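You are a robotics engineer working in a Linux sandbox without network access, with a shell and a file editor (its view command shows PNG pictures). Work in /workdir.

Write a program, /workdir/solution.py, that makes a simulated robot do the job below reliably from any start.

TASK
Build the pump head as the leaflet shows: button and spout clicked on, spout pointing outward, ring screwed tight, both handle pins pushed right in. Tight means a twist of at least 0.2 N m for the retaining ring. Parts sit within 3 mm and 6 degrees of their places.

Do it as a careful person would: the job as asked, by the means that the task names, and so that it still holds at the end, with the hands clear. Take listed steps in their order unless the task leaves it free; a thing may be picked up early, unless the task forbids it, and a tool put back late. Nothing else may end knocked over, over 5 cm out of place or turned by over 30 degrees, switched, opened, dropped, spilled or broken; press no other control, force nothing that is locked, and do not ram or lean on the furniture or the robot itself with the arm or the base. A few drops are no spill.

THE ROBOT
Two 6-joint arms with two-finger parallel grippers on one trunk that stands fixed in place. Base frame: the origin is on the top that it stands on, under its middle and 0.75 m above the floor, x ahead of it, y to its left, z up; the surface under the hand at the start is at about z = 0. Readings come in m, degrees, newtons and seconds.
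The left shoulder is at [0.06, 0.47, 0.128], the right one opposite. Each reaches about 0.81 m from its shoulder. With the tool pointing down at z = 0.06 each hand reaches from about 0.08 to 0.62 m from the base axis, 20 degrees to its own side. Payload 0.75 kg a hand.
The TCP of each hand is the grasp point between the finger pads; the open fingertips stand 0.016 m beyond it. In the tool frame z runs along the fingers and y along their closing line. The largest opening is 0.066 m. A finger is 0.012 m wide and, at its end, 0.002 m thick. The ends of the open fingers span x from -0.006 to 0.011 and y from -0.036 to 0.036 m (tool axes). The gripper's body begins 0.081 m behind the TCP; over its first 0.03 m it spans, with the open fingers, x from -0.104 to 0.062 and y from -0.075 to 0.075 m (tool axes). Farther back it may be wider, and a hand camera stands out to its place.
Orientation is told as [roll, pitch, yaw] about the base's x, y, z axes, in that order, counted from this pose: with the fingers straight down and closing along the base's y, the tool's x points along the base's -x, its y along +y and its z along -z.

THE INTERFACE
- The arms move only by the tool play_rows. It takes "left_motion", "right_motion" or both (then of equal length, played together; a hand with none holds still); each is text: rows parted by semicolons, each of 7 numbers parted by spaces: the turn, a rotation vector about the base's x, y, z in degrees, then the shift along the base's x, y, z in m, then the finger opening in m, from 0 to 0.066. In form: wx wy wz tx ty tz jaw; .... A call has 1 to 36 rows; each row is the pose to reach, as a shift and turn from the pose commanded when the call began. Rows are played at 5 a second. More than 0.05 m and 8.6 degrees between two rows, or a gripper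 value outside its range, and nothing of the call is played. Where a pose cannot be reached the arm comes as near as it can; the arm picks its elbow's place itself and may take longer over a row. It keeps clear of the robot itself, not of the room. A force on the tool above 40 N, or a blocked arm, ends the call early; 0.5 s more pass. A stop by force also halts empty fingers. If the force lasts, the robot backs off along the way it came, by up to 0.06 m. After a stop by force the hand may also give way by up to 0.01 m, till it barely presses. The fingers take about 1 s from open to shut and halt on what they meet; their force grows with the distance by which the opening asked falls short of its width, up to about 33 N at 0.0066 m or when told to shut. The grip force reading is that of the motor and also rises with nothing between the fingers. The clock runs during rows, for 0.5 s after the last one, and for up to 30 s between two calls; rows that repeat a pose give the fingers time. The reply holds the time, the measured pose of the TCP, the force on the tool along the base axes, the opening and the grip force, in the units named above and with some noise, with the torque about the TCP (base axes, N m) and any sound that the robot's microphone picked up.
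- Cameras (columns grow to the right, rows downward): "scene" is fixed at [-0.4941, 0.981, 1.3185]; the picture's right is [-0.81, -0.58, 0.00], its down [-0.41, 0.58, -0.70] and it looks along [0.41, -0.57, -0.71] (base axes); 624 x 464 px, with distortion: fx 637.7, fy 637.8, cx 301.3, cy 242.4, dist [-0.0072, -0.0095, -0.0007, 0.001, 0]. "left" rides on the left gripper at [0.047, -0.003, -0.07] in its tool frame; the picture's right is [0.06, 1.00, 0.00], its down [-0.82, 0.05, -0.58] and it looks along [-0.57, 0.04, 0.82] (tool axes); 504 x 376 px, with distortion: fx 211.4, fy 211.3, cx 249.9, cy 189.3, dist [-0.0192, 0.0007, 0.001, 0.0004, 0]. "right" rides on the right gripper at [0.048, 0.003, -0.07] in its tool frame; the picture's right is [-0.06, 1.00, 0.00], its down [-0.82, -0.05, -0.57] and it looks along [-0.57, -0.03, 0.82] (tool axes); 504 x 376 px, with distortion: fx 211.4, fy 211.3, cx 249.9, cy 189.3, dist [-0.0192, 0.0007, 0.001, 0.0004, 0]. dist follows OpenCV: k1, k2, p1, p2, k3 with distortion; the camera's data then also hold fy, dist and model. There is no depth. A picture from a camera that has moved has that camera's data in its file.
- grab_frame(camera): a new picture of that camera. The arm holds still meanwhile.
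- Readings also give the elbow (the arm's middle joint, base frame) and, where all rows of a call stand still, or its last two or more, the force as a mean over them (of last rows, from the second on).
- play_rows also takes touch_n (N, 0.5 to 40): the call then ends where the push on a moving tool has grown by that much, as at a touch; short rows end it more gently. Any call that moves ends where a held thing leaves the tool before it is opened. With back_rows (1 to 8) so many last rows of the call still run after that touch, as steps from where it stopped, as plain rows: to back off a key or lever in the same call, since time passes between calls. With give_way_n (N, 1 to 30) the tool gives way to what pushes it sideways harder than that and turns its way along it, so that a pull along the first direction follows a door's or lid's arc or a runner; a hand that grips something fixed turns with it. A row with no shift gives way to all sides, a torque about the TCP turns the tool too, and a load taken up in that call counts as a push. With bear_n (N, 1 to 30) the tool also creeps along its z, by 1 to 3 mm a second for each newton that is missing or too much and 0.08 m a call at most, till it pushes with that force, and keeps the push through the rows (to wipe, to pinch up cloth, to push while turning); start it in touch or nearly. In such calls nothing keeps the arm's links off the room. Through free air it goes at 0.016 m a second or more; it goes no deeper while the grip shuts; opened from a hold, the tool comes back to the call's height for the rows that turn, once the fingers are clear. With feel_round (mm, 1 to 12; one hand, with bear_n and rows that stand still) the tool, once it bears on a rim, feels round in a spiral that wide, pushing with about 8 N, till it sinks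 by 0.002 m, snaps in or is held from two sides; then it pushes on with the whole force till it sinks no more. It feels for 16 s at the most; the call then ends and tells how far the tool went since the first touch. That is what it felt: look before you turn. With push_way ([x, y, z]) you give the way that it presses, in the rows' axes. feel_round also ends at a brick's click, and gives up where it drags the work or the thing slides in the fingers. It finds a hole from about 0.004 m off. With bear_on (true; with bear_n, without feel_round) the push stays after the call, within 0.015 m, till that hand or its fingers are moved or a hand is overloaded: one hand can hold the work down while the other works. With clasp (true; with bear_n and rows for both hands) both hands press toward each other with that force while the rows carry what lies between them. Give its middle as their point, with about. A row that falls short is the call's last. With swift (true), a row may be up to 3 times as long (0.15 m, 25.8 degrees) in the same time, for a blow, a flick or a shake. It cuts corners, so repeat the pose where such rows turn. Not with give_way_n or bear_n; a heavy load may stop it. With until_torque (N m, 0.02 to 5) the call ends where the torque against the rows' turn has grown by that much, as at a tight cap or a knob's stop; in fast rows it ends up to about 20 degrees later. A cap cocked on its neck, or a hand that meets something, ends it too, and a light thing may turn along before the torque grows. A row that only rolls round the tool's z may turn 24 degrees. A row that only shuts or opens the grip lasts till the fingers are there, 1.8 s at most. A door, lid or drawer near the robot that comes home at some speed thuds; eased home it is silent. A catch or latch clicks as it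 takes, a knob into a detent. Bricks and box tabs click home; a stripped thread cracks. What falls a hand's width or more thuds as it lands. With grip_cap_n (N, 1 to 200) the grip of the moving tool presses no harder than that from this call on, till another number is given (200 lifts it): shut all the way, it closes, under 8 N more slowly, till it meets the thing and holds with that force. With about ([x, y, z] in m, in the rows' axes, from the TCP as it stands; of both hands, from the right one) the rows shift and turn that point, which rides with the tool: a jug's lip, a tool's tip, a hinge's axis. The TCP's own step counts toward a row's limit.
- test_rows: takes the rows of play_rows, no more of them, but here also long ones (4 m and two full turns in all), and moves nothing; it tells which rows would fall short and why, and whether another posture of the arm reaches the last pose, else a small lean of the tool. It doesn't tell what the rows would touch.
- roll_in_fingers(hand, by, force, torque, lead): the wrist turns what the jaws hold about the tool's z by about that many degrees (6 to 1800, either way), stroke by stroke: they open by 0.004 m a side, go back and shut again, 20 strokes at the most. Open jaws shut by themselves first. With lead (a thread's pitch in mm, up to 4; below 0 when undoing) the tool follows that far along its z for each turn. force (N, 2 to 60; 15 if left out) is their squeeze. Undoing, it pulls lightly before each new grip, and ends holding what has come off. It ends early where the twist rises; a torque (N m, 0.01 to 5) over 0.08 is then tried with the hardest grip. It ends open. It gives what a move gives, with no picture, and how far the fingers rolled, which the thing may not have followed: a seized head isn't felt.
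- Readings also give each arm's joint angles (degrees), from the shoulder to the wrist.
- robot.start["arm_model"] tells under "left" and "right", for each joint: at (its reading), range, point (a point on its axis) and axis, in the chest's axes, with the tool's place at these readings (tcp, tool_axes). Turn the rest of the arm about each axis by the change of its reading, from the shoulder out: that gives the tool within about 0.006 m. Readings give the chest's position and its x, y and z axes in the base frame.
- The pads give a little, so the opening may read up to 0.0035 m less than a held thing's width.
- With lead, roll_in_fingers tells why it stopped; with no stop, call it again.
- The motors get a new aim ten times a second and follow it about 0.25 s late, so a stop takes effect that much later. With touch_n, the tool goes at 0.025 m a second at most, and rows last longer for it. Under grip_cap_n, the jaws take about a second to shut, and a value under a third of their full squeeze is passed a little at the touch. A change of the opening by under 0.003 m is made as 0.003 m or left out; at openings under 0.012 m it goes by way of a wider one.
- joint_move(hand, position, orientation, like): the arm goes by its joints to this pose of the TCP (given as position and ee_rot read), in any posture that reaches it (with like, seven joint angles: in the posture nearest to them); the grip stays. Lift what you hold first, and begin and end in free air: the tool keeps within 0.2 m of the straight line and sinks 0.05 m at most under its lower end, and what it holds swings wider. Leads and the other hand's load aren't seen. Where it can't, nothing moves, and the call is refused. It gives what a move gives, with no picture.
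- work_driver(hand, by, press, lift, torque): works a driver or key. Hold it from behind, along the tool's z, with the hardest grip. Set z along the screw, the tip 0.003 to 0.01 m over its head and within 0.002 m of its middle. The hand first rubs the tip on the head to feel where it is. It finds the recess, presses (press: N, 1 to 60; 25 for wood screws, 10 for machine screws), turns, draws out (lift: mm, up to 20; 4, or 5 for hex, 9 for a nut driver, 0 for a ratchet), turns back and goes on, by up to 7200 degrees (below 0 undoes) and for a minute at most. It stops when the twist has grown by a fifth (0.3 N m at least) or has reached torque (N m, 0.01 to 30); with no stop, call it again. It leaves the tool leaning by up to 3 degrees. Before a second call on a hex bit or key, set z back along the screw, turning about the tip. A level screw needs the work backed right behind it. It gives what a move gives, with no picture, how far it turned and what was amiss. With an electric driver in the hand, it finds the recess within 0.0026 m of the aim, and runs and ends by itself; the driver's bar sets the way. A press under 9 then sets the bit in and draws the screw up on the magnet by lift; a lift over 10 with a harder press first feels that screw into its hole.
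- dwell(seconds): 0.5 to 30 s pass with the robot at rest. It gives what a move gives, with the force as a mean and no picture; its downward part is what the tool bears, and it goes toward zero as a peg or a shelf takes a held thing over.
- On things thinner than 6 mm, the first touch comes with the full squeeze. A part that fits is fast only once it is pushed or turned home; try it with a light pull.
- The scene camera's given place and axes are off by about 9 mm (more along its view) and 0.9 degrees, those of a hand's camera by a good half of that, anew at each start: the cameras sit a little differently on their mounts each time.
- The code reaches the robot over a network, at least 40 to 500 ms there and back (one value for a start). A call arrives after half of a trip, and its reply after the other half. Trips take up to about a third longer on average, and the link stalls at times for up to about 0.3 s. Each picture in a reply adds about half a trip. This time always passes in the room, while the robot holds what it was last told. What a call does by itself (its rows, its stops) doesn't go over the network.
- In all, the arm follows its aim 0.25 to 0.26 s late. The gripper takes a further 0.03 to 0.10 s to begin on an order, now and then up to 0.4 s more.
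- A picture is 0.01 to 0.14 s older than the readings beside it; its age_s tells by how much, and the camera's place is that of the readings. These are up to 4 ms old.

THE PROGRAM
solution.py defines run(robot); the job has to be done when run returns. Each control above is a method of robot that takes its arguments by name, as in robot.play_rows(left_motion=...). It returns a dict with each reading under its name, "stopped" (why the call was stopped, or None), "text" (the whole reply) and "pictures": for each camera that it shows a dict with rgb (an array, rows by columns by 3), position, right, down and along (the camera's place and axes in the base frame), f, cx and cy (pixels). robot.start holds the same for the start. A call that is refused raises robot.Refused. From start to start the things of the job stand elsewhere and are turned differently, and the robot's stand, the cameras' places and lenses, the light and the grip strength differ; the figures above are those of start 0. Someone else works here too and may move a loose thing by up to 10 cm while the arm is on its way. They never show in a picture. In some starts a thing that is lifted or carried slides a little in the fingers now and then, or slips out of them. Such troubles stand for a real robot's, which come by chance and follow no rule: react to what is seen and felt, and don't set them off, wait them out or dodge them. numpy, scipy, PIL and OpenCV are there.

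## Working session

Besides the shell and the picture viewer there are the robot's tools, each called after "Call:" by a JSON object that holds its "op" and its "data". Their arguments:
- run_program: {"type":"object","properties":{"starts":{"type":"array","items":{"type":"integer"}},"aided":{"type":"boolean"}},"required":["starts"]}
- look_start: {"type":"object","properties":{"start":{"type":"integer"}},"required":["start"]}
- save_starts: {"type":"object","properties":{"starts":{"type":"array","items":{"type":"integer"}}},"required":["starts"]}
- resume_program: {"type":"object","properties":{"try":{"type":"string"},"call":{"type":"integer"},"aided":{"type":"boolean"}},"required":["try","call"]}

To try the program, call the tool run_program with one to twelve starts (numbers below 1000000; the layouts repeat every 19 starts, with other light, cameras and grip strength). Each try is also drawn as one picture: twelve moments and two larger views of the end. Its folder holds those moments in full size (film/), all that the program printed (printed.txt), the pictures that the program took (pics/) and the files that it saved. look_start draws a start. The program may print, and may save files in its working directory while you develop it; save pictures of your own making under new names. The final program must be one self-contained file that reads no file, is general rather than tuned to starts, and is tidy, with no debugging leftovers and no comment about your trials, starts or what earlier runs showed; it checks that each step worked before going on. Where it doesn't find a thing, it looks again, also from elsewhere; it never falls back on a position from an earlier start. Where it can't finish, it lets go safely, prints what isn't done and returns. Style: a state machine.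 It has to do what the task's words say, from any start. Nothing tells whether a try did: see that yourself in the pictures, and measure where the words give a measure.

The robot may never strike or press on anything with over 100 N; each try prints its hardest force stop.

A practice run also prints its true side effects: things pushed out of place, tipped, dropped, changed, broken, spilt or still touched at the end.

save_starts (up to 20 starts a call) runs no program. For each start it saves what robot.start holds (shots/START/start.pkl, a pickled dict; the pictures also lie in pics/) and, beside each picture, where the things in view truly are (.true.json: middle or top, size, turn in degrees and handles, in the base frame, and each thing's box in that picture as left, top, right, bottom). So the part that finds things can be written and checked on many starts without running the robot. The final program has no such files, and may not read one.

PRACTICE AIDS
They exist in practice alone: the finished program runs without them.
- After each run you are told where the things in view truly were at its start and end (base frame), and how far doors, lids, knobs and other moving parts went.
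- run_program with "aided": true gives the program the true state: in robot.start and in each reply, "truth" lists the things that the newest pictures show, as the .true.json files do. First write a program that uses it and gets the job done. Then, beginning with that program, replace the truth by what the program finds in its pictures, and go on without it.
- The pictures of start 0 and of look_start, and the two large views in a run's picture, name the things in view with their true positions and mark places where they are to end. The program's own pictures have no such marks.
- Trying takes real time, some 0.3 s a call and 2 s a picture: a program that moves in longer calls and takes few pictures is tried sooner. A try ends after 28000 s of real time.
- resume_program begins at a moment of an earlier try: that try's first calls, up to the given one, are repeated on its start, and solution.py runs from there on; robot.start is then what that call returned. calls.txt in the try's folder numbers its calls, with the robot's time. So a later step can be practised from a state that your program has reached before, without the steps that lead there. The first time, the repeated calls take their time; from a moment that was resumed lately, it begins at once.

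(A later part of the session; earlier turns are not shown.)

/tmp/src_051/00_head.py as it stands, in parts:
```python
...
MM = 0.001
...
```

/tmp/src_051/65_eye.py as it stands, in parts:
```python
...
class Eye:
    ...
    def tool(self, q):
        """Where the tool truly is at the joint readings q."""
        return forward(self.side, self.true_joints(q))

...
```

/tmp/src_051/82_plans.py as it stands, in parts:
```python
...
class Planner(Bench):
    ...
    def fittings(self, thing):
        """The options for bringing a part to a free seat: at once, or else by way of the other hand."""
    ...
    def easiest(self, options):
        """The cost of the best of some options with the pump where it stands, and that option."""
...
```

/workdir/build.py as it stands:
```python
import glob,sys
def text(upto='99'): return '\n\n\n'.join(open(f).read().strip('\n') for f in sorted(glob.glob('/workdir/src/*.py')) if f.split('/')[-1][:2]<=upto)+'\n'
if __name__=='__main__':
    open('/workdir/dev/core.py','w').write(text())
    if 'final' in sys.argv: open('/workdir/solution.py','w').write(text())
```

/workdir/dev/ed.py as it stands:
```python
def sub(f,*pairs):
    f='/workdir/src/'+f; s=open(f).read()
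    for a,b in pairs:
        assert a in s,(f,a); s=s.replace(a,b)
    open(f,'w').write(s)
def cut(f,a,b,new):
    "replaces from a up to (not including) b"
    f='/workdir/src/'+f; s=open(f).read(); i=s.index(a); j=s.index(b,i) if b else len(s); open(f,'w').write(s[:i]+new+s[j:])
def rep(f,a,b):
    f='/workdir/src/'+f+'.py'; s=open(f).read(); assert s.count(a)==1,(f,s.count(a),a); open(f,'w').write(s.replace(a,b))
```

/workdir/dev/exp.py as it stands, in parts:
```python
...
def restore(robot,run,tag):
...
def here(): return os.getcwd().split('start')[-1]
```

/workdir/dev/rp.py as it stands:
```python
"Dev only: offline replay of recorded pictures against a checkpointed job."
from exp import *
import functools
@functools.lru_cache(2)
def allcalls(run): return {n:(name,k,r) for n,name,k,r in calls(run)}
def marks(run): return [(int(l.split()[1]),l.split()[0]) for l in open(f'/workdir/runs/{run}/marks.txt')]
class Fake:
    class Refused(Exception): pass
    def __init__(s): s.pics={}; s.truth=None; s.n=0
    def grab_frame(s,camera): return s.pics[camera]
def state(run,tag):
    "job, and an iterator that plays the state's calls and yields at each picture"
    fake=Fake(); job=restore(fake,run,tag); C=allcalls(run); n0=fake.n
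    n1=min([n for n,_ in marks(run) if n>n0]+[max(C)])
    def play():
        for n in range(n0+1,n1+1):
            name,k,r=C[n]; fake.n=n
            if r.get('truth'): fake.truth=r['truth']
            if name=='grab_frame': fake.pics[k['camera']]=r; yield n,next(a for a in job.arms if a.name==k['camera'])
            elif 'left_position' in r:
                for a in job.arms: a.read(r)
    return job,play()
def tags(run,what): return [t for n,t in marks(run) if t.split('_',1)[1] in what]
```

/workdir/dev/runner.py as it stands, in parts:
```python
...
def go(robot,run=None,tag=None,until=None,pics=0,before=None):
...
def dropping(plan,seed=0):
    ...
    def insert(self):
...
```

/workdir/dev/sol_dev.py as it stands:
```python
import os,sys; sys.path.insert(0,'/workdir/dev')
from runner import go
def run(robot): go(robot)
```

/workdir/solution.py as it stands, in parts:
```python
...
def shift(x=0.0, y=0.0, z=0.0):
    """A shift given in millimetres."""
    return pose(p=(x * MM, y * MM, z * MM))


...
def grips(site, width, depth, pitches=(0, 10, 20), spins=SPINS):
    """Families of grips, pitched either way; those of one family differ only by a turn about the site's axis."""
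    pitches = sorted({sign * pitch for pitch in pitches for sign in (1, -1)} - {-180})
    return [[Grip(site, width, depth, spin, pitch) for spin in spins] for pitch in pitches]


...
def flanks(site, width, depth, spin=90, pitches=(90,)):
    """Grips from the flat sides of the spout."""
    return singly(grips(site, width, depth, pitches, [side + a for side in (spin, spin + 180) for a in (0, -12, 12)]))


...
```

```bash
cd /workdir/dev; export OMP_NUM_THREADS=1 OPENBLAS_NUM_THREADS=1 PYTHONPATH=.:$PYTHONPATH; cat > g1.py <<'E'
"which grip a fetch chooses: g1.py RUN TAG ..."
from rp import *
for run,tag in zip(sys.argv[1::2],sys.argv[2::2]):
    job=restore(Fake(),run,tag)
    c,o=job.easiest(job.fittings(job.part))
    g=o and (o.route.first or o.route.grip)
    print(run,tag,round(c,2),o and (bool(o.route.first),(g.site[:3,3]/MM).round(1),g.width,g.tool[:3,2].round(2)))
E
grep -l "closed to" ../runs/04[5-9]*/log.txt ../runs/050*/log.txt | while read f; do d=$(basename $(dirname $f)); grep -B6 "^fetch: the fingers closed\|^relay: the fingers" $f | grep "==\|^fetch\|^relay" | tail -2 | tr '\n' ' ' | sed "s/^/$d /"; echo; done
python3 g1.py 050_start111 349_fetch 050_start111 365_fetch 050_start110 48_fetch 050_start110 64_fetch 050_start129 48_fetch
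```

```text
049_start100 == 435 t None fetch ['spout'] fetch: the fingers closed to 16.2 mm on the spout 
049_start103 == 347 t None fetch ['spout'] fetch: the fingers closed to 0.0 mm on the spout 
050_start110 == 48 t 95.8 fetch ['valve'] fetch: the fingers closed to 14.7 mm on the valve 
050_start111 == 349 t None fetch ['spout'] fetch: the fingers closed to 16.4 mm on the spout 
050_start129 == 48 t 92.2 fetch ['valve'] fetch: the fingers closed to 14.4 mm on the valve 
050_start111 349_fetch 4.21 (True, array([0., 0., 5.]), 9.4, array([-0., -1., -0.]))
050_start111 365_fetch 4.2 (True, array([0., 0., 5.]), 9.4, array([-0., -1., -0.]))
050_start110 48_fetch 4.64 (True, array([0., 0., 5.]), 5.2, array([ 0.91, -0.  , -0.42]))
050_start110 64_fetch 4.61 (False, array([ 0.,  0., 29.]), 9.8, array([ 0.5 ,  0.  , -0.87]))
050_start129 48_fetch 4.69 (True, array([0., 0., 5.]), 5.2, array([ 0.91, -0.  , -0.42]))
```

```bash
cd /workdir/dev; export OMP_NUM_THREADS=1 OPENBLAS_NUM_THREADS=1 PYTHONPATH=.:$PYTHONPATH; python3 - <<'E'
from ed import rep
rep('75_grips',"'valve': grips(shift(z=5), 5.2, 2.3,","'valve': grips(shift(z=3), 5.2, 2.3,")
rep('75_grips',"flanks(shift(z=5), 9.4, 4)","flanks(shift(z=3), 9.4, 4)")
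E
cd ..; python3 build.py; cd dev; python3 g1.py 050_start111 349_fetch 050_start110 48_fetch 050_start129 48_fetch 049_start100 435_fetch; cd ..; cp dev/sol_dev.py solution.py; cp -r src /tmp/src_052; df -h /workdir | tail -1
```

```text
050_start111 349_fetch 4.11 (True, array([0., 0., 3.]), 9.4, array([-0., -1., -0.]))
050_start110 48_fetch 4.46 (True, array([0., 0., 3.]), 5.2, array([ 0.91, -0.  , -0.42]))
050_start129 48_fetch 4.51 (True, array([0., 0., 3.]), 5.2, array([ 0.91, -0.  , -0.42]))
049_start100 435_fetch 4.06 (True, array([0., 0., 3.]), 9.4, array([-0.21, -0.98, -0.  ]))
/dev/vda        252G   29G   53G  36% /
```

Call:
{"op": "run_program", "data": {"starts": [127,131,132,134,136,140,142,147,148,149], "aided": true}}

```text
start 127: the program ran to its end; ended at 1646 s after 802 calls; force stops 0; side effects: none; picture: runs/052_start127/film.png
truly, at the start (base frame, m): pump housing middle [0.083, -0.153, 0.027], turned 137.0 degrees; air valve middle [0.159, 0.015, 0.017], turned -40.0 degrees; pump spring middle [0.308, -0.081, 0.017], turned -42.0 degrees; pump bellows middle [0.33, -0.503, 0.023], turned -11.0 degrees; carrying handle middle [0.305, -0.2, 0.008], turned -116.0 degrees; handle pin middle [0.316, 0.096, 0.016], turned 93.0 degrees; handle pin middle [0.316, 0.021, 0.016], turned 93.0 degrees; pump button middle [0.331, -0.378, 0.009], turned 91.0 degrees; retaining ring middle [0.159, -0.344, 0.01], turned -66.0 degrees; pouring spout middle [0.239, 0.228, 0.007], turned -34.0 degrees; bezel ring middle [0.319, 0.44, 0.006], turned -90.0 degrees; bezel ring middle [0.319, 0.525, 0.006], turned -90.0 degrees; push button middle [0.224, 0.486, 0.008], turned -90.0 degrees; leaflet middle [0.573, 0.8, 0.133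], turned -90.0 degrees; leaflet middle [0.573, -0.14, 0.133], turned -90.0 degrees
truly, at the end (base frame, m): pump housing middle [0.303, -0.102, 0.027], turned 89.0 degrees; carrying handle middle [0.27, -0.101, 0.036], turned 89.0 degrees; handle pin middle [0.302, -0.15, 0.035], turned 94.0 degrees; handle pin middle [0.304, -0.054, 0.035], turned -87.0 degrees; pump button middle [0.303, -0.102, 0.067], turned -14.0 degrees; retaining ring middle [0.303, -0.102, 0.056], turned 55.0 degrees; pouring spout middle [0.388, -0.103, 0.037], turned 90.0 degrees; bezel ring middle [0.319, 0.44, 0.006], turned -90.0 degrees; push button middle [0.224, 0.486, 0.008], turned -90.0 degrees; bezel ring middle [0.319, 0.525, 0.006], turned -90.0 degrees; leaflet middle [0.573, -0.14, 0.133], turned -90.0 degrees
fetch: the bellows is not where it was
fetch: the spout is not where it was
The pump head is built.

start 131: the program ran to its end; ended at 1652 s after 752 calls; force stops 0; side effects: none; picture: runs/052_start131/film.png
truly, at the start (base frame, m): pump housing middle [0.201, 0.095, 0.027], turned -134.0 degrees; air valve middle [0.446, 0.103, 0.017], turned 148.0 degrees; pump spring middle [0.392, 0.028, 0.017], turned 45.0 degrees; pump bellows middle [0.112, -0.174, 0.023], turned 4.0 degrees; carrying handle middle [0.377, -0.129, 0.008], turned -172.0 degrees; handle pin middle [0.316, 0.296, 0.016], turned 93.0 degrees; handle pin middle [0.316, 0.221, 0.016], turned 93.0 degrees; pump button middle [0.218, -0.093, 0.009], turned 32.0 degrees; retaining ring middle [0.199, -0.203, 0.01], turned -26.0 degrees; pouring spout middle [0.238, 0.342, 0.015], turned -32.0 degrees; leaflet middle [0.576, 0.043, 0.133], turned -88.0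 degrees
truly, at the end (base frame, m): pump housing middle [0.249, 0.006, 0.027], turned 91.0 degrees; carrying handle middle [0.215, 0.005, 0.036], turned 92.0 degrees; handle pin middle [0.247, 0.054, 0.035], turned -89.0 degrees; handle pin middle [0.249, -0.042, 0.035], turned 107.0 degrees; pump button middle [0.248, 0.006, 0.067], turned -92.0 degrees; retaining ring middle [0.248, 0.006, 0.056], turned -54.0 degrees; pouring spout middle [0.333, 0.007, 0.037], turned 91.0 degrees; bezel ring middle [0.319, 0.64, 0.006], turned -90.0 degrees; push button middle [0.224, 0.686, 0.008], turned -90.0 degrees; bezel ring middle [0.319, 0.725, 0.006], turned -90.0 degrees
The pump head is built.

start 132: the program ran to its end; ended at 1274 s after 652 calls; force stops 0; side effects: none; picture: runs/052_start132/film.png
truly, at the start (base frame, m): pump housing middle [0.401, 0.077, 0.027], turned 130.0 degrees; air valve middle [0.115, 0.245, 0.017], turned -129.0 degrees; pump spring middle [0.222, 0.127, 0.017], turned 162.0 degrees; pump bellows middle [0.215, -0.02, 0.023], turned -81.0 degrees; carrying handle middle [0.447, -0.12, 0.008], turned -90.0 degrees; handle pin middle [0.366, 0.296, 0.016], turned 93.0 degrees; handle pin middle [0.366, 0.221, 0.016], turned 93.0 degrees; pump button middle [0.334, -0.135, 0.009], turned 150.0 degrees; retaining ring middle [0.15, -0.142, 0.01], turned 52.0 degrees; pouring spout middle [0.296, 0.35, 0.028], turned -90.0 degrees; leaflet middle [0.62, 0.076, 0.133], turned -89.0 degrees
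truly, at the end (base frame, m): pump housing middle [0.248, 0.002, 0.027], turned 90.0 degrees; carrying handle middle [0.215, 0.002, 0.036], turned 90.0 degrees; handle pin middle [0.248, 0.05, 0.035], turned -177.0 degrees; handle pin middle [0.248, -0.045, 0.035], turned 98.0 degrees; pump button middle [0.247, 0.002, 0.067], turned 132.0 degrees; retaining ring middle [0.248, 0.002, 0.056], turned 129.0 degrees; pouring spout middle [0.333, 0.002, 0.037], turned 90.0 degrees; bezel ring middle [0.369, 0.64, 0.006], turned -90.0 degrees
The pump head is built.

start 134: the program ran to its end; ended at 1239 s after 697 calls; force stops 0; side effects: none; picture: runs/052_start134/film.png
truly, at the start (base frame, m): pump housing middle [0.363, 0.033, 0.027], turned 8.0 degrees; air valve middle [0.46, 0.136, 0.017], turned 148.0 degrees; pump spring middle [0.472, 0.187, 0.017], turned -45.0 degrees; pump bellows middle [0.179, -0.298, 0.023], turned -104.0 degrees; carrying handle middle [0.375, -0.138, 0.008], turned 86.0 degrees; handle pin middle [0.366, 0.296, 0.016], turned 93.0 degrees; handle pin middle [0.366, 0.221, 0.016], turned 93.0 degrees; pump button middle [0.155, -0.181, 0.009], turned -115.0 degrees; retaining ring middle [0.258, -0.139, 0.01], turned -103.0 degrees; pouring spout middle [0.291, 0.333, 0.015], turned -24.0 degrees; leaflet middle [0.624, 0.007, 0.133], turned -93.0 degrees
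truly, at the end (base frame, m): pump housing middle [0.265, -0.002, 0.027], turned 89.0 degrees; carrying handle middle [0.232, -0.001, 0.036], turned 89.0 degrees; handle pin middle [0.265, 0.047, 0.035], turned -86.0 degrees; handle pin middle [0.264, -0.049, 0.035], turned 165.0 degrees; pump button middle [0.264, -0.001, 0.067], turned 179.0 degrees; retaining ring middle [0.264, -0.002, 0.056], turned -79.0 degrees; pouring spout middle [0.349, -0.003, 0.037], turned 89.0 degrees
The pump head is built.

start 136: the program ran to its end; ended at 1260 s after 707 calls; force stops 0; side effects: none; picture: runs/052_start136/film.png
truly, at the start (base frame, m): pump housing middle [0.169, 0.063, 0.027], turned 122.0 degrees; air valve middle [0.341, 0.024, 0.017], turned -144.0 degrees; pump spring middle [0.37, 0.257, 0.017], turned -140.0 degrees; pump bellows middle [0.254, -0.103, 0.023], turned 100.0 degrees; carrying handle middle [0.379, -0.249, 0.008], turned -139.0 degrees; handle pin middle [0.266, 0.296, 0.016], turned 93.0 degrees; handle pin middle [0.266, 0.221, 0.016], turned 93.0 degrees; pump button middle [0.091, -0.08, 0.009], turned -75.0 degrees; retaining ring middle [0.122, -0.277, 0.01], turned 13.0 degrees; pouring spout middle [0.224, 0.348, 0.024], turned -101.0 degrees; leaflet middle [0.527, 0.06, 0.133], turned -89.0 degrees
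truly, at the end (base frame, m): pump housing middle [0.251, 0.022, 0.027], turned 89.0 degrees; carrying handle middle [0.218, 0.022, 0.036], turned 89.0 degrees; handle pin middle [0.251, 0.07, 0.035], turned -88.0 degrees; handle pin middle [0.25, -0.026, 0.035], turned 94.0 degrees; pump button middle [0.251, 0.022, 0.067], turned -96.0 degrees; retaining ring middle [0.251, 0.022, 0.056], turned 79.0 degrees; pouring spout middle [0.336, 0.021, 0.037], turned 91.0 degrees
The pump head is built.

start 140: the program ran to its end; ended at 1552 s after 772 calls; force stops 0; side effects: none; picture: runs/052_start140/film.png
truly, at the start (base frame, m): pump housing middle [0.102, -0.154, 0.027], turned 111.0 degrees; air valve middle [0.377, -0.177, 0.017], turned 158.0 degrees; pump spring middle [0.152, 0.081, 0.017], turned -98.0 degrees; pump bellows middle [0.308, -0.487, 0.023], turned -149.0 degrees; carrying handle middle [0.421, -0.294, 0.008], turned 85.0 degrees; handle pin middle [0.366, 0.046, 0.016], turned 93.0 degrees; handle pin middle [0.366, -0.029, 0.016], turned 93.0 degrees; pump button middle [0.303, -0.314, 0.009], turned 144.0 degrees; retaining ring middle [0.216, -0.47, 0.01], turned 77.0 degrees; pouring spout middle [0.328, 0.144, 0.012], turned 39.0 degrees; bezel ring middle [0.369, 0.475, 0.006], turned -90.0 degrees; bezel ring middle [0.369, 0.39, 0.006], turned -90.0 degrees; push button middle [0.274, 0.436, 0.008], turned -90.0 degrees; leaflet middle [0.623, 0.75, 0.133], turned -90.0 degrees
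truly, at the end (base frame, m): pump housing middle [0.315, -0.136, 0.027], turned -60.0 degrees; carrying handle middle [0.344, -0.119, 0.036], turned -60.0 degrees; handle pin middle [0.339, -0.177, 0.035], turned -155.0 degrees; handle pin middle [0.292, -0.094, 0.035], turned -57.0 degrees; pump button middle [0.316, -0.136, 0.067], turned -154.0 degrees; retaining ring middle [0.316, -0.136, 0.056], turned 65.0 degrees; pouring spout middle [0.242, -0.178, 0.037], turned -60.0 degrees; push button middle [0.274, 0.436, 0.008], turned -90.0 degrees; bezel ring middle [0.369, 0.475, 0.006], turned -90.0 degrees
arrange: the housing is not where it was
The pump head is built.

start 142: the program ran to its end; ended at 1599 s after 811 calls; force stops 0; side effects: none; picture: runs/052_start142/film.png
truly, at the start (base frame, m): pump housing middle [0.177, -0.059, 0.027], turned -173.0 degrees; air valve middle [0.357, -0.01, 0.017], turned 129.0 degrees; pump spring middle [0.131, 0.054, 0.017], turned -16.0 degrees; carrying handle middle [0.081, 0.17, 0.008], turned -117.0 degrees; handle pin middle [0.084, -0.296, 0.016], turned -87.0 degrees; handle pin middle [0.084, -0.221, 0.016], turned -87.0 degrees; pump button middle [0.035, 0.29, 0.009], turned -173.0 degrees; retaining ring middle [0.183, 0.303, 0.01], turned 17.0 degrees; pouring spout middle [0.224, -0.313, 0.007], turned -91.0 degrees
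truly, at the end (base frame, m): pump housing middle [0.251, -0.022, 0.027], turned -89.0 degrees; carrying handle middle [0.285, -0.022, 0.036], turned -89.0 degrees; handle pin middle [0.251, 0.026, 0.035], turned -4.0 degrees; handle pin middle [0.252, -0.07, 0.035], turned 176.0 degrees; pump button middle [0.252, -0.022, 0.067], turned -36.0 degrees; retaining ring middle [0.252, -0.022, 0.056], turned -5.0 degrees; pouring spout middle [0.167, -0.024, 0.037], turned -88.0 degrees; push button middle [0.176, -0.686, 0.008], turned 90.0 degrees; bezel ring middle [0.081, -0.64, 0.006], turned 90.0 degrees; bezel ring middle [0.081, -0.725, 0.006], turned 90.0 degrees
arrange: the housing is not where it was
The pump head is built.

start 147: the program ran to its end; ended at 1219 s after 703 calls; force stops 0; side effects: none; picture: runs/052_start147/film.png
truly, at the start (base frame, m): pump housing middle [0.309, 0.034, 0.027], turned 53.0 degrees; air valve middle [0.306, -0.115, 0.017], turned -114.0 degrees; pump spring middle [0.433, 0.001, 0.017], turned 103.0 degrees; pump bellows middle [0.108, -0.075, 0.023], turned -18.0 degrees; carrying handle middle [0.34, -0.248, 0.008], turned -61.0 degrees; handle pin middle [0.366, 0.246, 0.016], turned 93.0 degrees; handle pin middle [0.366, 0.171, 0.016], turned 93.0 degrees; pump button middle [0.165, -0.283, 0.009], turned -174.0 degrees; retaining ring middle [0.194, -0.388, 0.01], turned -14.0 degrees; pouring spout middle [0.197, 0.282, 0.007], turned -158.0 degrees; leaflet middle [0.619, 0.047, 0.133], turned -91.0 degrees
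truly, at the end (base frame, m): pump housing middle [0.254, -0.002, 0.027], turned 90.0 degrees; carrying handle middle [0.22, -0.002, 0.036], turned 90.0 degrees; handle pin middle [0.253, 0.046, 0.035], turned -176.0 degrees; handle pin middle [0.253, -0.05, 0.035], turned 94.0 degrees; pump button middle [0.253, -0.002, 0.067], turned 4.0 degrees; retaining ring middle [0.253, -0.002, 0.056], turned 95.0 degrees; pouring spout middle [0.338, -0.004, 0.037], turned 88.0 degrees; bezel ring middle [0.369, 0.59, 0.006], turned -90.0 degrees; push button middle [0.274, 0.636, 0.008], turned -90.0 degrees; bezel ring middle [0.369, 0.675, 0.006], turned -90.0 degrees
The pump head is built.

start 148: the program ran to its end; ended at 1426 s after 722 calls; force stops 0; side effects: none; picture: runs/052_start148/film.png
truly, at the start (base frame, m): pump housing middle [0.338, 0.028, 0.027], turned -40.0 degrees; air valve middle [0.362, 0.158, 0.009], turned 134.0 degrees; pump spring middle [0.08, 0.149, 0.017], turned -105.0 degrees; pump bellows middle [0.136, 0.026, 0.023], turned 0.0 degrees; carrying handle middle [0.296, -0.166, 0.008], turned -165.0 degrees; handle pin middle [0.316, 0.246, 0.016], turned 93.0 degrees; handle pin middle [0.316, 0.171, 0.016], turned 93.0 degrees; pump button middle [0.145, -0.159, 0.009], turned 37.0 degrees; retaining ring middle [0.242, -0.381, 0.01], turned 129.0 degrees; pouring spout middle [0.221, 0.29, 0.015], turned -104.0 degrees; leaflet middle [0.563, 0.02, 0.133], turned -95.0 degrees
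truly, at the end (base frame, m): pump housing middle [0.253, -0.002, 0.027], turned 90.0 degrees; carrying handle middle [0.219, -0.002, 0.036], turned 90.0 degrees; handle pin middle [0.252, 0.045, 0.035], turned -176.0 degrees; handle pin middle [0.252, -0.05, 0.035], turned 93.0 degrees; pump button middle [0.253, -0.002, 0.067], turned 73.0 degrees; retaining ring middle [0.252, -0.002, 0.056], turned -40.0 degrees; pouring spout middle [0.337, -0.002, 0.037], turned 90.0 degrees
fetch: the spring is not where it was
The pump head is built.

start 149: the program ran to its end; ended at 1300 s after 664 calls; force stops 0; side effects: none; picture: runs/052_start149/film.png
truly, at the start (base frame, m): pump housing middle [0.21, 0.038, 0.027], turned 77.0 degrees; air valve middle [0.317, 0.199, 0.025], turned 90.0 degrees; pump spring middle [0.364, 0.07, 0.017], turned -65.0 degrees; pump bellows middle [0.432, 0.051, 0.023], turned 37.0 degrees; carrying handle middle [0.408, -0.064, 0.008], turned -100.0 degrees; handle pin middle [0.366, 0.246, 0.016], turned 93.0 degrees; handle pin middle [0.366, 0.171, 0.016], turned 93.0 degrees; pump button middle [0.227, -0.1, 0.009], turned 32.0 degrees; retaining ring middle [0.176, -0.315, 0.01], turned -124.0 degrees; pouring spout middle [0.3, 0.38, 0.007], turned -68.0 degrees; leaflet middle [0.612, 0.083, 0.133], turned -90.0 degrees
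truly, at the end (base frame, m): pump housing middle [0.25, 0.006, 0.027], turned 88.0 degrees; carrying handle middle [0.216, 0.007, 0.036], turned 88.0 degrees; handle pin middle [0.251, 0.054, 0.035], turned -177.0 degrees; handle pin middle [0.248, -0.042, 0.035], turned 93.0 degrees; pump button middle [0.249, 0.005, 0.067], turned 44.0 degrees; retaining ring middle [0.249, 0.006, 0.056], turned -13.0 degrees; pouring spout middle [0.334, 0.003, 0.037], turned 88.0 degrees
The pump head is built.
```

```bash
cd /workdir; cat > dev/sol_drop.py <<'E'
import os,sys; sys.path.insert(0,'/workdir/dev')
from runner import go,dropping,here
K=['valve','spring','bellows','button','ring','spout','handle','pin']
def run(robot):
    s=int(here())
    dropping({K[(3*s+3*i)%8]:(30,170) for i in range(3)},s)
    go(robot)
E
python3 -c "
K=['valve','spring','bellows','button','ring','spout','handle','pin']
for s in range(150,160): print(s,[K[(3*s+3*i)%8] for i in range(3)])"; cp dev/sol_drop.py solution.py
```

```text
150 ['bellows', 'spout', 'valve']
151 ['spout', 'valve', 'button']
152 ['valve', 'button', 'handle']
153 ['button', 'handle', 'spring']
154 ['handle', 'spring', 'ring']
155 ['spring', 'ring', 'pin']
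156 ['ring', 'pin', 'bellows']
157 ['pin', 'bellows', 'spout']
158 ['bellows', 'spout', 'valve']
159 ['spout', 'valve', 'button']
```

Call:
{"op": "run_program", "data": {"starts": [150,151,152,153,154,155,156,157,158,159], "aided": true}}

```text
start 150: the program ran to its end; ended at 1482 s after 836 calls; force stops 0; side effects: none; picture: runs/053_start150/film.png
truly, at the start (base frame, m): pump housing middle [0.201, 0.095, 0.027], turned -134.0 degrees; air valve middle [0.446, 0.103, 0.017], turned 148.0 degrees; pump spring middle [0.392, 0.028, 0.017], turned 45.0 degrees; pump bellows middle [0.112, -0.174, 0.023], turned 4.0 degrees; carrying handle middle [0.377, -0.129, 0.008], turned -172.0 degrees; handle pin middle [0.316, 0.296, 0.016], turned 93.0 degrees; handle pin middle [0.316, 0.221, 0.016], turned 93.0 degrees; pump button middle [0.218, -0.093, 0.009], turned 32.0 degrees; retaining ring middle [0.199, -0.203, 0.01], turned -26.0 degrees; pouring spout middle [0.238, 0.342, 0.015], turned -32.0 degrees; leaflet middle [0.576, 0.043, 0.133], turned -88.0 degrees
truly, at the end (base frame, m): pump housing middle [0.248, 0.005, 0.027], turned 91.0 degrees; carrying handle middle [0.215, 0.004, 0.036], turned 91.0 degrees; handle pin middle [0.248, -0.043, 0.035], turned 97.0 degrees; handle pin middle [0.247, 0.053, 0.035], turned -175.0 degrees; pump button middle [0.248, 0.005, 0.067], turned -94.0 degrees; retaining ring middle [0.247, 0.005, 0.056], turned -147.0 degrees; pouring spout middle [0.332, 0.007, 0.037], turned 92.0 degrees; bezel ring middle [0.319, 0.64, 0.006], turned -90.0 degrees; push button middle [0.224, 0.686, 0.008], turned -90.0 degrees; bezel ring middle [0.319, 0.725, 0.006], turned -90.0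 degrees
insert: the valve is not where it was
insert: the bellows is not where it was
insert: the spout is not where it was
The pump head is built.

start 151: the program ran to its end; ended at 1597 s after 868 calls; force stops 0; side effects: none; picture: runs/053_start151/film.png
truly, at the start (base frame, m): pump housing middle [0.401, 0.077, 0.027], turned 130.0 degrees; air valve middle [0.115, 0.245, 0.017], turned -129.0 degrees; pump spring middle [0.222, 0.127, 0.017], turned 162.0 degrees; pump bellows middle [0.215, -0.02, 0.023], turned -81.0 degrees; carrying handle middle [0.447, -0.12, 0.008], turned -90.0 degrees; handle pin middle [0.366, 0.296, 0.016], turned 93.0 degrees; handle pin middle [0.366, 0.221, 0.016], turned 93.0 degrees; pump button middle [0.334, -0.135, 0.009], turned 150.0 degrees; retaining ring middle [0.15, -0.142, 0.01], turned 52.0 degrees; pouring spout middle [0.296, 0.35, 0.028], turned -90.0 degrees; leaflet middle [0.62, 0.076, 0.133], turned -89.0 degrees
truly, at the end (base frame, m): pump housing middle [0.269, -0.001, 0.027], turned 90.0 degrees; carrying handle middle [0.236, -0.001, 0.036], turned 90.0 degrees; handle pin middle [0.268, 0.047, 0.035], turned -85.0 degrees; handle pin middle [0.269, -0.049, 0.035], turned 95.0 degrees; pump button middle [0.269, -0.001, 0.067], turned 120.0 degrees; retaining ring middle [0.269, -0.001, 0.056], turned -160.0 degrees; pouring spout middle [0.354, -0.001, 0.037], turned 90.0 degrees
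insert: the valve is not where it was
insert: the button is not where it was
insert: the spout is not where it was
insert: the housing is not where it was
The pump head is built.

start 152: the program ran to its end; ended at 1501 s after 739 calls; force stops 0; side effects: none; picture: runs/053_start152/film.png
truly, at the start (base frame, m): pump housing middle [0.306, 0.055, 0.027], turned 120.0 degrees; air valve middle [0.263, 0.2, 0.025], turned -98.0 degrees; pump spring middle [0.101, -0.021, 0.017], turned 37.0 degrees; pump bellows middle [0.163, -0.34, 0.023], turned 129.0 degrees; carrying handle middle [0.314, -0.136, 0.008], turned 21.0 degrees; handle pin middle [0.316, 0.246, 0.016], turned 93.0 degrees; handle pin middle [0.316, 0.171, 0.016], turned 93.0 degrees; pump button middle [0.065, -0.188, 0.009], turned 158.0 degrees; retaining ring middle [0.267, -0.351, 0.01], turned 32.0 degrees; pouring spout middle [0.282, 0.349, 0.012], turned 70.0 degrees; leaflet middle [0.558, 0.028, 0.133], turned -95.0 degrees
truly, at the end (base frame, m): pump housing middle [0.306, 0.055, 0.027], turned 120.0 degrees; air valve middle [0.249, 0.207, 0.016], turned 120.0 degrees; pump spring middle [0.101, -0.021, 0.017], turned 37.0 degrees; pump bellows middle [0.163, -0.34, 0.023], turned 129.0 degrees; carrying handle middle [0.314, -0.136, 0.008], turned 21.0 degrees; handle pin middle [0.316, 0.246, 0.016], turned 93.0 degrees; handle pin middle [0.316, 0.171, 0.016], turned 95.0 degrees; pump button middle [0.065, -0.188, 0.009], turned 158.0 degrees; retaining ring middle [0.267, -0.351, 0.01], turned 32.0 degrees; pouring spout middle [0.282, 0.349, 0.012], turned 70.0 degrees; bezel ring middle [0.319, 0.59, 0.006], turned -90.0 degrees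; push button middle [0.224, 0.636, 0.008], turned -90.0 degrees; bezel ring middle [0.319, 0.675, 0.006], turned -90.0 degrees
insert: the valve is not where it was
fetch: the valve is not where it was
search: the valve is nowhere to be seen
search: the valve is nowhere to be seen
search: the valve is nowhere to be seen
search: the valve is nowhere to be seen
search: the valve is nowhere to be seen
search: the valve is nowhere to be seen
search: the valve is nowhere to be seen
search: the valve is nowhere to be seen
search: the valve is nowhere to be seen
search: the valve is nowhere to be seen
search: the valve is nowhere to be seen
Not done: the valve is not fitted; the spring is not fitted; the bellows is not fitted; the button is not fitted; the ring is not fitted; the ring is not tight; the spout is not fitted; the handle is not fitted; the pin is not fitted; the pin is not fitted; the pins are not pushed right in

start 153: the program ran to its end; ended at 1894 s after 852 calls; force stops 0; side effects: none; picture: runs/053_start153/film.png
truly, at the start (base frame, m): pump housing middle [0.363, 0.033, 0.027], turned 8.0 degrees; air valve middle [0.46, 0.136, 0.017], turned 148.0 degrees; pump spring middle [0.472, 0.187, 0.017], turned -45.0 degrees; pump bellows middle [0.179, -0.298, 0.023], turned -104.0 degrees; carrying handle middle [0.375, -0.138, 0.008], turned 86.0 degrees; handle pin middle [0.366, 0.296, 0.016], turned 93.0 degrees; handle pin middle [0.366, 0.221, 0.016], turned 93.0 degrees; pump button middle [0.155, -0.181, 0.009], turned -115.0 degrees; retaining ring middle [0.258, -0.139, 0.01], turned -103.0 degrees; pouring spout middle [0.291, 0.333, 0.015], turned -24.0 degrees; leaflet middle [0.624, 0.007, 0.133], turned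 -93.0 degrees
truly, at the end (base frame, m): pump housing middle [0.265, -0.002, 0.027], turned 90.0 degrees; carrying handle middle [0.231, -0.001, 0.036], turned 90.0 degrees; handle pin middle [0.265, 0.046, 0.035], turned -176.0 degrees; handle pin middle [0.264, -0.049, 0.035], turned 95.0 degrees; pump button middle [0.265, -0.001, 0.067], turned -84.0 degrees; retaining ring middle [0.264, -0.002, 0.056], turned -166.0 degrees; pouring spout middle [0.349, -0.002, 0.037], turned 90.0 degrees; bezel ring middle [0.369, 0.64, 0.006], turned -90.0 degrees; push button middle [0.274, 0.686, 0.008], turned -90.0 degrees; bezel ring middle [0.369, 0.725, 0.006], turned -90.0 degrees
insert: the spring is not where it was
fetch: the bellows is not where it was
insert: the button is not where it was
insert: the handle is not where it was
The pump head is built.

start 154: the program ran to its end; ended at 1690 s after 916 calls; force stops 0; side effects: none; picture: runs/053_start154/film.png
truly, at the start (base frame, m): pump housing middle [0.272, 0.025, 0.027], turned 107.0 degrees; air valve middle [0.453, -0.009, 0.017], turned 157.0 degrees; pump spring middle [0.405, -0.001, 0.017], turned -123.0 degrees; pump bellows middle [0.451, -0.103, 0.023], turned -85.0 degrees; carrying handle middle [0.326, -0.176, 0.008], turned -87.0 degrees; handle pin middle [0.366, 0.246, 0.016], turned 93.0 degrees; handle pin middle [0.366, 0.171, 0.016], turned 93.0 degrees; pump button middle [0.125, -0.08, 0.009], turned 162.0 degrees; retaining ring middle [0.301, -0.355, 0.01], turned 133.0 degrees; pouring spout middle [0.316, 0.365, 0.007], turned -5.0 degrees; leaflet middle [0.611, 0.04, 0.133], turned -90.0 degrees
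truly, at the end (base frame, m): pump housing middle [0.268, -0.006, 0.027], turned 88.0 degrees; carrying handle middle [0.234, -0.004, 0.036], turned 88.0 degrees; handle pin middle [0.269, 0.043, 0.035], turned -87.0 degrees; handle pin middle [0.266, -0.053, 0.035], turned 94.0 degrees; pump button middle [0.268, -0.006, 0.067], turned 89.0 degrees; retaining ring middle [0.267, -0.006, 0.056], turned 80.0 degrees; pouring spout middle [0.352, -0.008, 0.037], turned 88.0 degrees
insert: the spring is not where it was
insert: the ring is not where it was
recover: the right arm cannot reach there
fetch: the fingers closed to 13.3 mm on the spout
fetch: the spout is not where it was
insert: the handle is not where it was
recover: the right arm cannot reach there
The pump head is built.

start 155: the program ran to its end; ended at 1659 s after 954 calls; force stops 0; side effects: none; picture: runs/053_start155/film.png
truly, at the start (base frame, m): pump housing middle [0.169, 0.063, 0.027], turned 122.0 degrees; air valve middle [0.341, 0.024, 0.017], turned -144.0 degrees; pump spring middle [0.37, 0.257, 0.017], turned -140.0 degrees; pump bellows middle [0.254, -0.103, 0.023], turned 100.0 degrees; carrying handle middle [0.379, -0.249, 0.008], turned -139.0 degrees; handle pin middle [0.266, 0.296, 0.016], turned 93.0 degrees; handle pin middle [0.266, 0.221, 0.016], turned 93.0 degrees; pump button middle [0.091, -0.08, 0.009], turned -75.0 degrees; retaining ring middle [0.122, -0.277, 0.01], turned 13.0 degrees; pouring spout middle [0.224, 0.348, 0.024], turned -101.0 degrees; leaflet middle [0.527, 0.06, 0.133], turned -89.0 degrees
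truly, at the end (base frame, m): pump housing middle [0.251, 0.002, 0.027], turned -89.0 degrees; carrying handle middle [0.285, 0.003, 0.036], turned -90.0 degrees; handle pin middle [0.251, 0.05, 0.035], turned 0.0 degrees; handle pin middle [0.252, -0.045, 0.035], turned 5.0 degrees; pump button middle [0.252, 0.002, 0.067], turned 138.0 degrees; retaining ring middle [0.252, 0.002, 0.056], turned 172.0 degrees; pouring spout middle [0.167, 0.001, 0.037], turned -91.0 degrees; bezel ring middle [0.269, 0.64, 0.006], turned -90.0 degrees; bezel ring middle [0.269, 0.725, 0.006], turned -90.0 degrees
insert: the spring is not where it was
fetch: there is no room for this grip on the spring
relay: the spring is not where it was
relay: the button is not where it was
insert: the ring is not where it was
insert: the handle does not go in
insert: the pin is not where it was
The pump head is built.

start 156: the program ran to its end; ended at 1791 s after 962 calls; force stops 0; side effects: none; picture: runs/053_start156/film.png
truly, at the start (base frame, m): pump housing middle [0.251, 0.019, 0.027], turned -162.0 degrees; air valve middle [0.448, 0.151, 0.017], turned 93.0 degrees; pump spring middle [0.443, 0.255, 0.017], turned -100.0 degrees; pump bellows middle [0.189, -0.279, 0.023], turned 105.0 degrees; carrying handle middle [0.376, -0.186, 0.008], turned 180.0 degrees; handle pin middle [0.366, 0.246, 0.016], turned 93.0 degrees; handle pin middle [0.366, 0.171, 0.016], turned 93.0 degrees; pump button middle [0.148, -0.152, 0.009], turned 45.0 degrees; retaining ring middle [0.289, -0.298, 0.01], turned 61.0 degrees; pouring spout middle [0.224, 0.321, 0.007], turned 3.0 degrees; leaflet middle [0.607, -0.027, 0.133], turned -93.0 degrees
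truly, at the end (base frame, m): pump housing middle [0.244, 0.019, 0.027], turned -90.0 degrees; carrying handle middle [0.278, 0.019, 0.036], turned -90.0 degrees; handle pin middle [0.245, -0.029, 0.035], turned 91.0 degrees; handle pin middle [0.245, 0.067, 0.035], turned 95.0 degrees; pump button middle [0.245, 0.019, 0.067], turned 7.0 degrees; retaining ring middle [0.245, 0.019, 0.056], turned -37.0 degrees; pouring spout middle [0.16, 0.019, 0.037], turned -89.0 degrees; bezel ring middle [0.369, 0.59, 0.006], turned -90.0 degrees; push button middle [0.274, 0.636, 0.008], turned -90.0 degrees; bezel ring middle [0.369, 0.675, 0.006], turned -90.0 degrees
insert: the bellows is not where it was
insert: the ring is not where it was
insert: the handle is not where it was
insert: the handle is not where it was
insert: the pin is not where it was
The pump head is built.

start 157: the program ran to its end; ended at 1603 s after 828 calls; force stops 0; side effects: none; picture: runs/053_start157/film.png
truly, at the start (base frame, m): pump housing middle [0.292, 0.025, 0.027], turned -88.0 degrees; air valve middle [0.31, 0.197, 0.025], turned 168.0 degrees; pump spring middle [0.461, 0.116, 0.017], turned -16.0 degrees; pump bellows middle [0.088, -0.059, 0.023], turned -172.0 degrees; carrying handle middle [0.437, -0.142, 0.008], turned -163.0 degrees; handle pin middle [0.366, 0.296, 0.016], turned 93.0 degrees; handle pin middle [0.366, 0.221, 0.016], turned 93.0 degrees; pump button middle [0.291, -0.125, 0.009], turned 19.0 degrees; retaining ring middle [0.286, -0.253, 0.01], turned -111.0 degrees; pouring spout middle [0.325, 0.393, 0.012], turned 41.0 degrees; leaflet middle [0.613, 0.156, 0.133], turned -85.0 degrees
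truly, at the end (base frame, m): pump housing middle [0.273, -0.021, 0.027], turned -92.0 degrees; carrying handle middle [0.306, -0.022, 0.036], turned -91.0 degrees; handle pin middle [0.274, 0.026, 0.035], turned -6.0 degrees; handle pin middle [0.272, -0.069, 0.035], turned 93.0 degrees; pump button middle [0.273, -0.022, 0.067], turned -63.0 degrees; retaining ring middle [0.273, -0.022, 0.056], turned -49.0 degrees; pouring spout middle [0.188, -0.019, 0.037], turned -91.0 degrees; bezel ring middle [0.369, 0.64, 0.006], turned -90.0 degrees; push button middle [0.274, 0.686, 0.008], turned -90.0 degrees; bezel ring middle [0.369, 0.725, 0.006], turned -90.0 degrees; leaflet middle [0.613, 0.156, 0.133], turned -85.0 degrees
insert: the bellows is not where it was
insert: the spout is not where it was
recover: the right arm cannot reach there
insert: the pin is not where it was
The pump head is built.

start 158: the program ran to its end; ended at 1946 s after 846 calls; force stops 0; side effects: none; picture: runs/053_start158/film.png
truly, at the start (base frame, m): pump housing middle [0.376, 0.036, 0.027], turned -5.0 degrees; air valve middle [0.111, 0.112, 0.017], turned -156.0 degrees; pump spring middle [0.3, 0.281, 0.025], turned 97.0 degrees; pump bellows middle [0.164, 0.023, 0.023], turned 50.0 degrees; carrying handle middle [0.376, -0.203, 0.008], turned -15.0 degrees; handle pin middle [0.366, 0.246, 0.016], turned 93.0 degrees; handle pin middle [0.366, 0.171, 0.016], turned 93.0 degrees; pump button middle [0.129, -0.142, 0.009], turned -94.0 degrees; retaining ring middle [0.452, -0.372, 0.01], turned -126.0 degrees; pouring spout middle [0.302, 0.347, 0.012], turned 119.0 degrees; leaflet middle [0.605, 0.008, 0.133], turned -93.0 degrees
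truly, at the end (base frame, m): pump housing middle [0.272, -0.001, 0.027], turned 89.0 degrees; carrying handle middle [0.239, 0.0, 0.036], turned 89.0 degrees; handle pin middle [0.272, 0.047, 0.035], turned -86.0 degrees; handle pin middle [0.271, -0.048, 0.035], turned 96.0 degrees; pump button middle [0.271, 0.0, 0.067], turned -124.0 degrees; retaining ring middle [0.272, -0.001, 0.056], turned -165.0 degrees; pouring spout middle [0.357, -0.002, 0.037], turned 90.0 degrees; bezel ring middle [0.369, 0.59, 0.006], turned -90.0 degrees; push button middle [0.274, 0.636, 0.008], turned -90.0 degrees; bezel ring middle [0.369, 0.675, 0.006], turned -90.0 degrees
insert: the valve is not where it was
insert: the bellows is not where it was
fetch: the bellows is not where it was
insert: the spout is not where it was
The pump head is built.

start 159: the program ran to its end; ended at 1653 s after 828 calls; force stops 0; side effects: none; picture: runs/053_start159/film.png
truly, at the start (base frame, m): pump housing middle [0.102, -0.154, 0.027], turned 111.0 degrees; air valve middle [0.377, -0.177, 0.017], turned 158.0 degrees; pump spring middle [0.152, 0.081, 0.017], turned -98.0 degrees; pump bellows middle [0.308, -0.487, 0.023], turned -149.0 degrees; carrying handle middle [0.421, -0.294, 0.008], turned 85.0 degrees; handle pin middle [0.366, 0.046, 0.016], turned 93.0 degrees; handle pin middle [0.366, -0.029, 0.016], turned 93.0 degrees; pump button middle [0.303, -0.314, 0.009], turned 144.0 degrees; retaining ring middle [0.216, -0.47, 0.01], turned 77.0 degrees; pouring spout middle [0.328, 0.144, 0.012], turned 39.0 degrees; bezel ring middle [0.369, 0.475, 0.006], turned -90.0 degrees; bezel ring middle [0.369, 0.39, 0.006], turned -90.0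 degrees; leaflet middle [0.623, 0.75, 0.133], turned -90.0 degrees
truly, at the end (base frame, m): pump housing middle [0.177, -0.059, 0.027], turned 60.0 degrees; carrying handle middle [0.421, -0.294, 0.008], turned 85.0 degrees; handle pin middle [0.366, 0.046, 0.016], turned 93.0 degrees; handle pin middle [0.366, -0.029, 0.016], turned 93.0 degrees; pump button middle [0.177, -0.058, 0.067], turned -33.0 degrees; retaining ring middle [0.177, -0.059, 0.056], turned -141.0 degrees; pouring spout middle [0.071, -0.135, 0.016], turned 0.0 degrees; push button middle [0.274, 0.436, 0.008], turned -90.0 degrees; bezel ring middle [0.369, 0.475, 0.006], turned -90.0 degrees; bezel ring middle [0.369, 0.39, 0.006], turned -90.0 degrees
insert: the valve is not where it was
insert: the button is not where it was
insert: the spout is not where it was
relay: no grip brings the spout to its place
relay: no grip brings the spout to its place
relay: no grip brings the spout to its place
relay: no grip brings the spout to its place
relay: no grip brings the spout to its place
relay: no grip brings the spout to its place
relay: no grip brings the spout to its place
relay: no grip brings the spout to its place
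relay: no grip brings the spout to its place
relay: no grip brings the spout to its place
relay: no grip brings the spout to its place
relay: no grip brings the spout to its place
Not done: the spout is not fitted; the handle is not fitted; the pin is not fitted; the pin is not fitted; the pins are not pushed right in
```

```bash
cd /workdir; sed -n 14,62p runs/053_start152/log.txt | cut -c1-190; echo; grep -n "DROP" runs/053_start159/drops.txt; grep -n -A22 "insert: the spout is not" runs/053_start159/log.txt | cut -c1-190; ls runs/053_start152/*.png runs/053_start159/*.png | xargs -n1 basename | tr '\n' ' '
```

```text
== 48 t 91.5 fetch ['valve']
    fit valve sc [0.59] paint 0.88 at [268. 199.  23.] yaw 18 true (263 200 25 y-98 t0)
    fit valve sc [0.57 0.58] paint 0.92 at [268. 199.  23.] yaw 15 true (263 200 25 y-98 t0)
    take left valve w 8.5 z [ 0.01 -0.01 -1.  ] held [-0.1 -0.   0.5  0.  -0.4  0.1]
== 61 t None fetch ['valve']
== 61 t None insert ['valve']
insert: the valve is not where it was
== 65 t 153.5 recover ['valve']
== 70 t 159.5 search ['valve']
    fit housing sc [0.37 0.37 0.35] paint 0.94 at [310.  53.  27.] yaw 29 true (306 55 27 y120 t0)
    locate valve lost False sc 0.45 at [254. 206.  15.] z [ 0.94  0.25 -0.22] true (249 207 16 y120 t99)
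== 81 t None arrange ['valve']
== 81 t None fetch ['valve']
    fit valve sc [0.38] paint 0.84 at [253. 206.  13.] yaw -169 true (249 207 16 y120 t99)
    fit !! the valve is not where it was valve sc [0.35 0.39] paint 0.86 at [253. 206.  13.] yaw -171 true (249 207 16 y120 t99)
    take !! the valve is not where it was left valve w 14.3 z [-0.2  -0.03 -0.98] held 
fetch: the valve is not where it was
== 87 t None recover ['valve']
== 89 t 210.7 search ['valve']
    fit housing sc [0.34 0.36] paint 0.93 at [310.  53.  25.] yaw 28 true (306 55 27 y120 t0)
    locate valve lost True sc 0.31 at [253. 206.  13.] z [ 0.94  0.28 -0.2 ] true (249 207 16 y120 t99)
    locate valve lost True sc 0.27 at [253. 206.  13.] z [ 0.94  0.28 -0.2 ] true (249 207 16 y120 t99)
search: the valve is nowhere to be seen
== 147 t 327.9 recover ['valve']
    fit housing sc [0.38 0.37] paint 0.91 at [310.  54.  27.] yaw 29 true (306 55 27 y120 t0)
== 156 t None search ['valve']
    locate valve lost True sc 0.28 at [253. 206.  13.] z [ 0.94  0.28 -0.2 ] true (249 207 16 y120 t99)
search: the valve is nowhere to be seen
== 205 t 442.1 recover ['valve']
== 207 t 445.0 search ['valve']
    fit housing sc [0.33 0.35] paint 0.94 at [310.  54.  26.] yaw 27 true (306 55 27 y120 t0)
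    locate valve lost True sc 0.29 at [253. 206.  13.] z [ 0.94  0.28 -0.2 ] true (249 207 16 y120 t99)
    locate valve lost True sc 0.27 at [253. 206.  13.] z [ 0.94  0.28 -0.2 ] true (249 207 16 y120 t99)
search: the valve is nowhere to be seen
== 265 t 561.8 recover ['valve']
== 267 t 565.6 search ['valve']
    fit housing sc [0.34 0.36] paint 0.94 at [310.  54.  26.] yaw 27 true (306 55 27 y120 t0)
    locate valve lost True sc 0.30 at [253. 206.  13.] z [ 0.94  0.28 -0.2 ] true (249 207 16 y120 t99)
    locate valve lost True sc 0.28 at [253. 206.  13.] z [ 0.94  0.28 -0.2 ] true (249 207 16 y120 t99)
search: the valve is nowhere to be seen
== 325 t 681.9 recover ['valve']
    fit housing sc [0.37 0.3 ] paint 0.93 at [311.  54.  26.] yaw 29 true (306 55 27 y120 t0)
== 334 t None search ['valve']
    locate valve lost True sc 0.28 at [253. 206.  13.] z [ 0.94  0.28 -0.2 ] true (249 207 16 y120 t99)
search: the valve is nowhere to be seen
== 383 t 793.8 recover ['valve']
== 385 t 796.5 search ['valve']
    fit housing sc [0.34 0.37] paint 0.94 at [310.  53.  25.] yaw 27 true (306 55 27 y120 t0)
    locate valve lost True sc 0.30 at [253. 206.  13.] z [ 0.94  0.28 -0.2 ] true (249 207 16 y120 t99)

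1:DROP valve 143
2:DROP button 81
3:DROP spout 169
149:insert: the spout is not where it was
150-== 493 t 931.7 recover ['spout']
151-== 498 t 938.0 search ['spout']
152-    fit housing sc [0.52 0.5 ] paint 0.71 at [171. -61.  39.] yaw -30 true (177 -59 27 y60 t0)
153-    locate spout lost False sc 0.43 at [  65. -137.   16.] z [-0.06 -0.08 -1.  ] true (71 -135 16 y0 t174)
154-== 508 t None arrange ['spout']
155-== 508 t None fetch ['spout']
156-== 508 t None relay ['spout']
157-relay: no grip brings the spout to its place
158-== 508 t None recover ['spout']
159-== 510 t 970.0 search ['spout']
160-    fit housing sc [0.51 0.48] paint 0.71 at [172. -61.  39.] yaw -30 true (177 -59 27 y60 t0)
161-    locate spout lost False sc 0.45 at [  63. -137.   16.] z [-0.04 -0.09 -1.  ] true (71 -135 16 y0 t174)
162-== 521 t None arrange ['spout']
163-== 521 t None fetch ['spout']
164-== 521 t None relay ['spout']
165-relay: no grip brings the spout to its place
166-== 521 t None recover ['spout']
167-    fit housing sc [0.5  0.52] paint 0.83 at [170. -60.  39.] yaw -29 true (177 -59 27 y60 t0)
168-== 530 t None search ['spout']
169-    locate spout lost False sc 0.45 at [  64. -136.   14.] z [-0.01 -0.1  -1.  ] true (71 -135 16 y0 t174)
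170-== 579 t 1115.5 arrange ['spout']
171-== 579 t 1115.5 fetch ['spout']
film.png lost0087_valve.png film.png m0131_valve.png m0172_spring.png m0221_bellows.png m0323_button.png m0363_ring.png 
```

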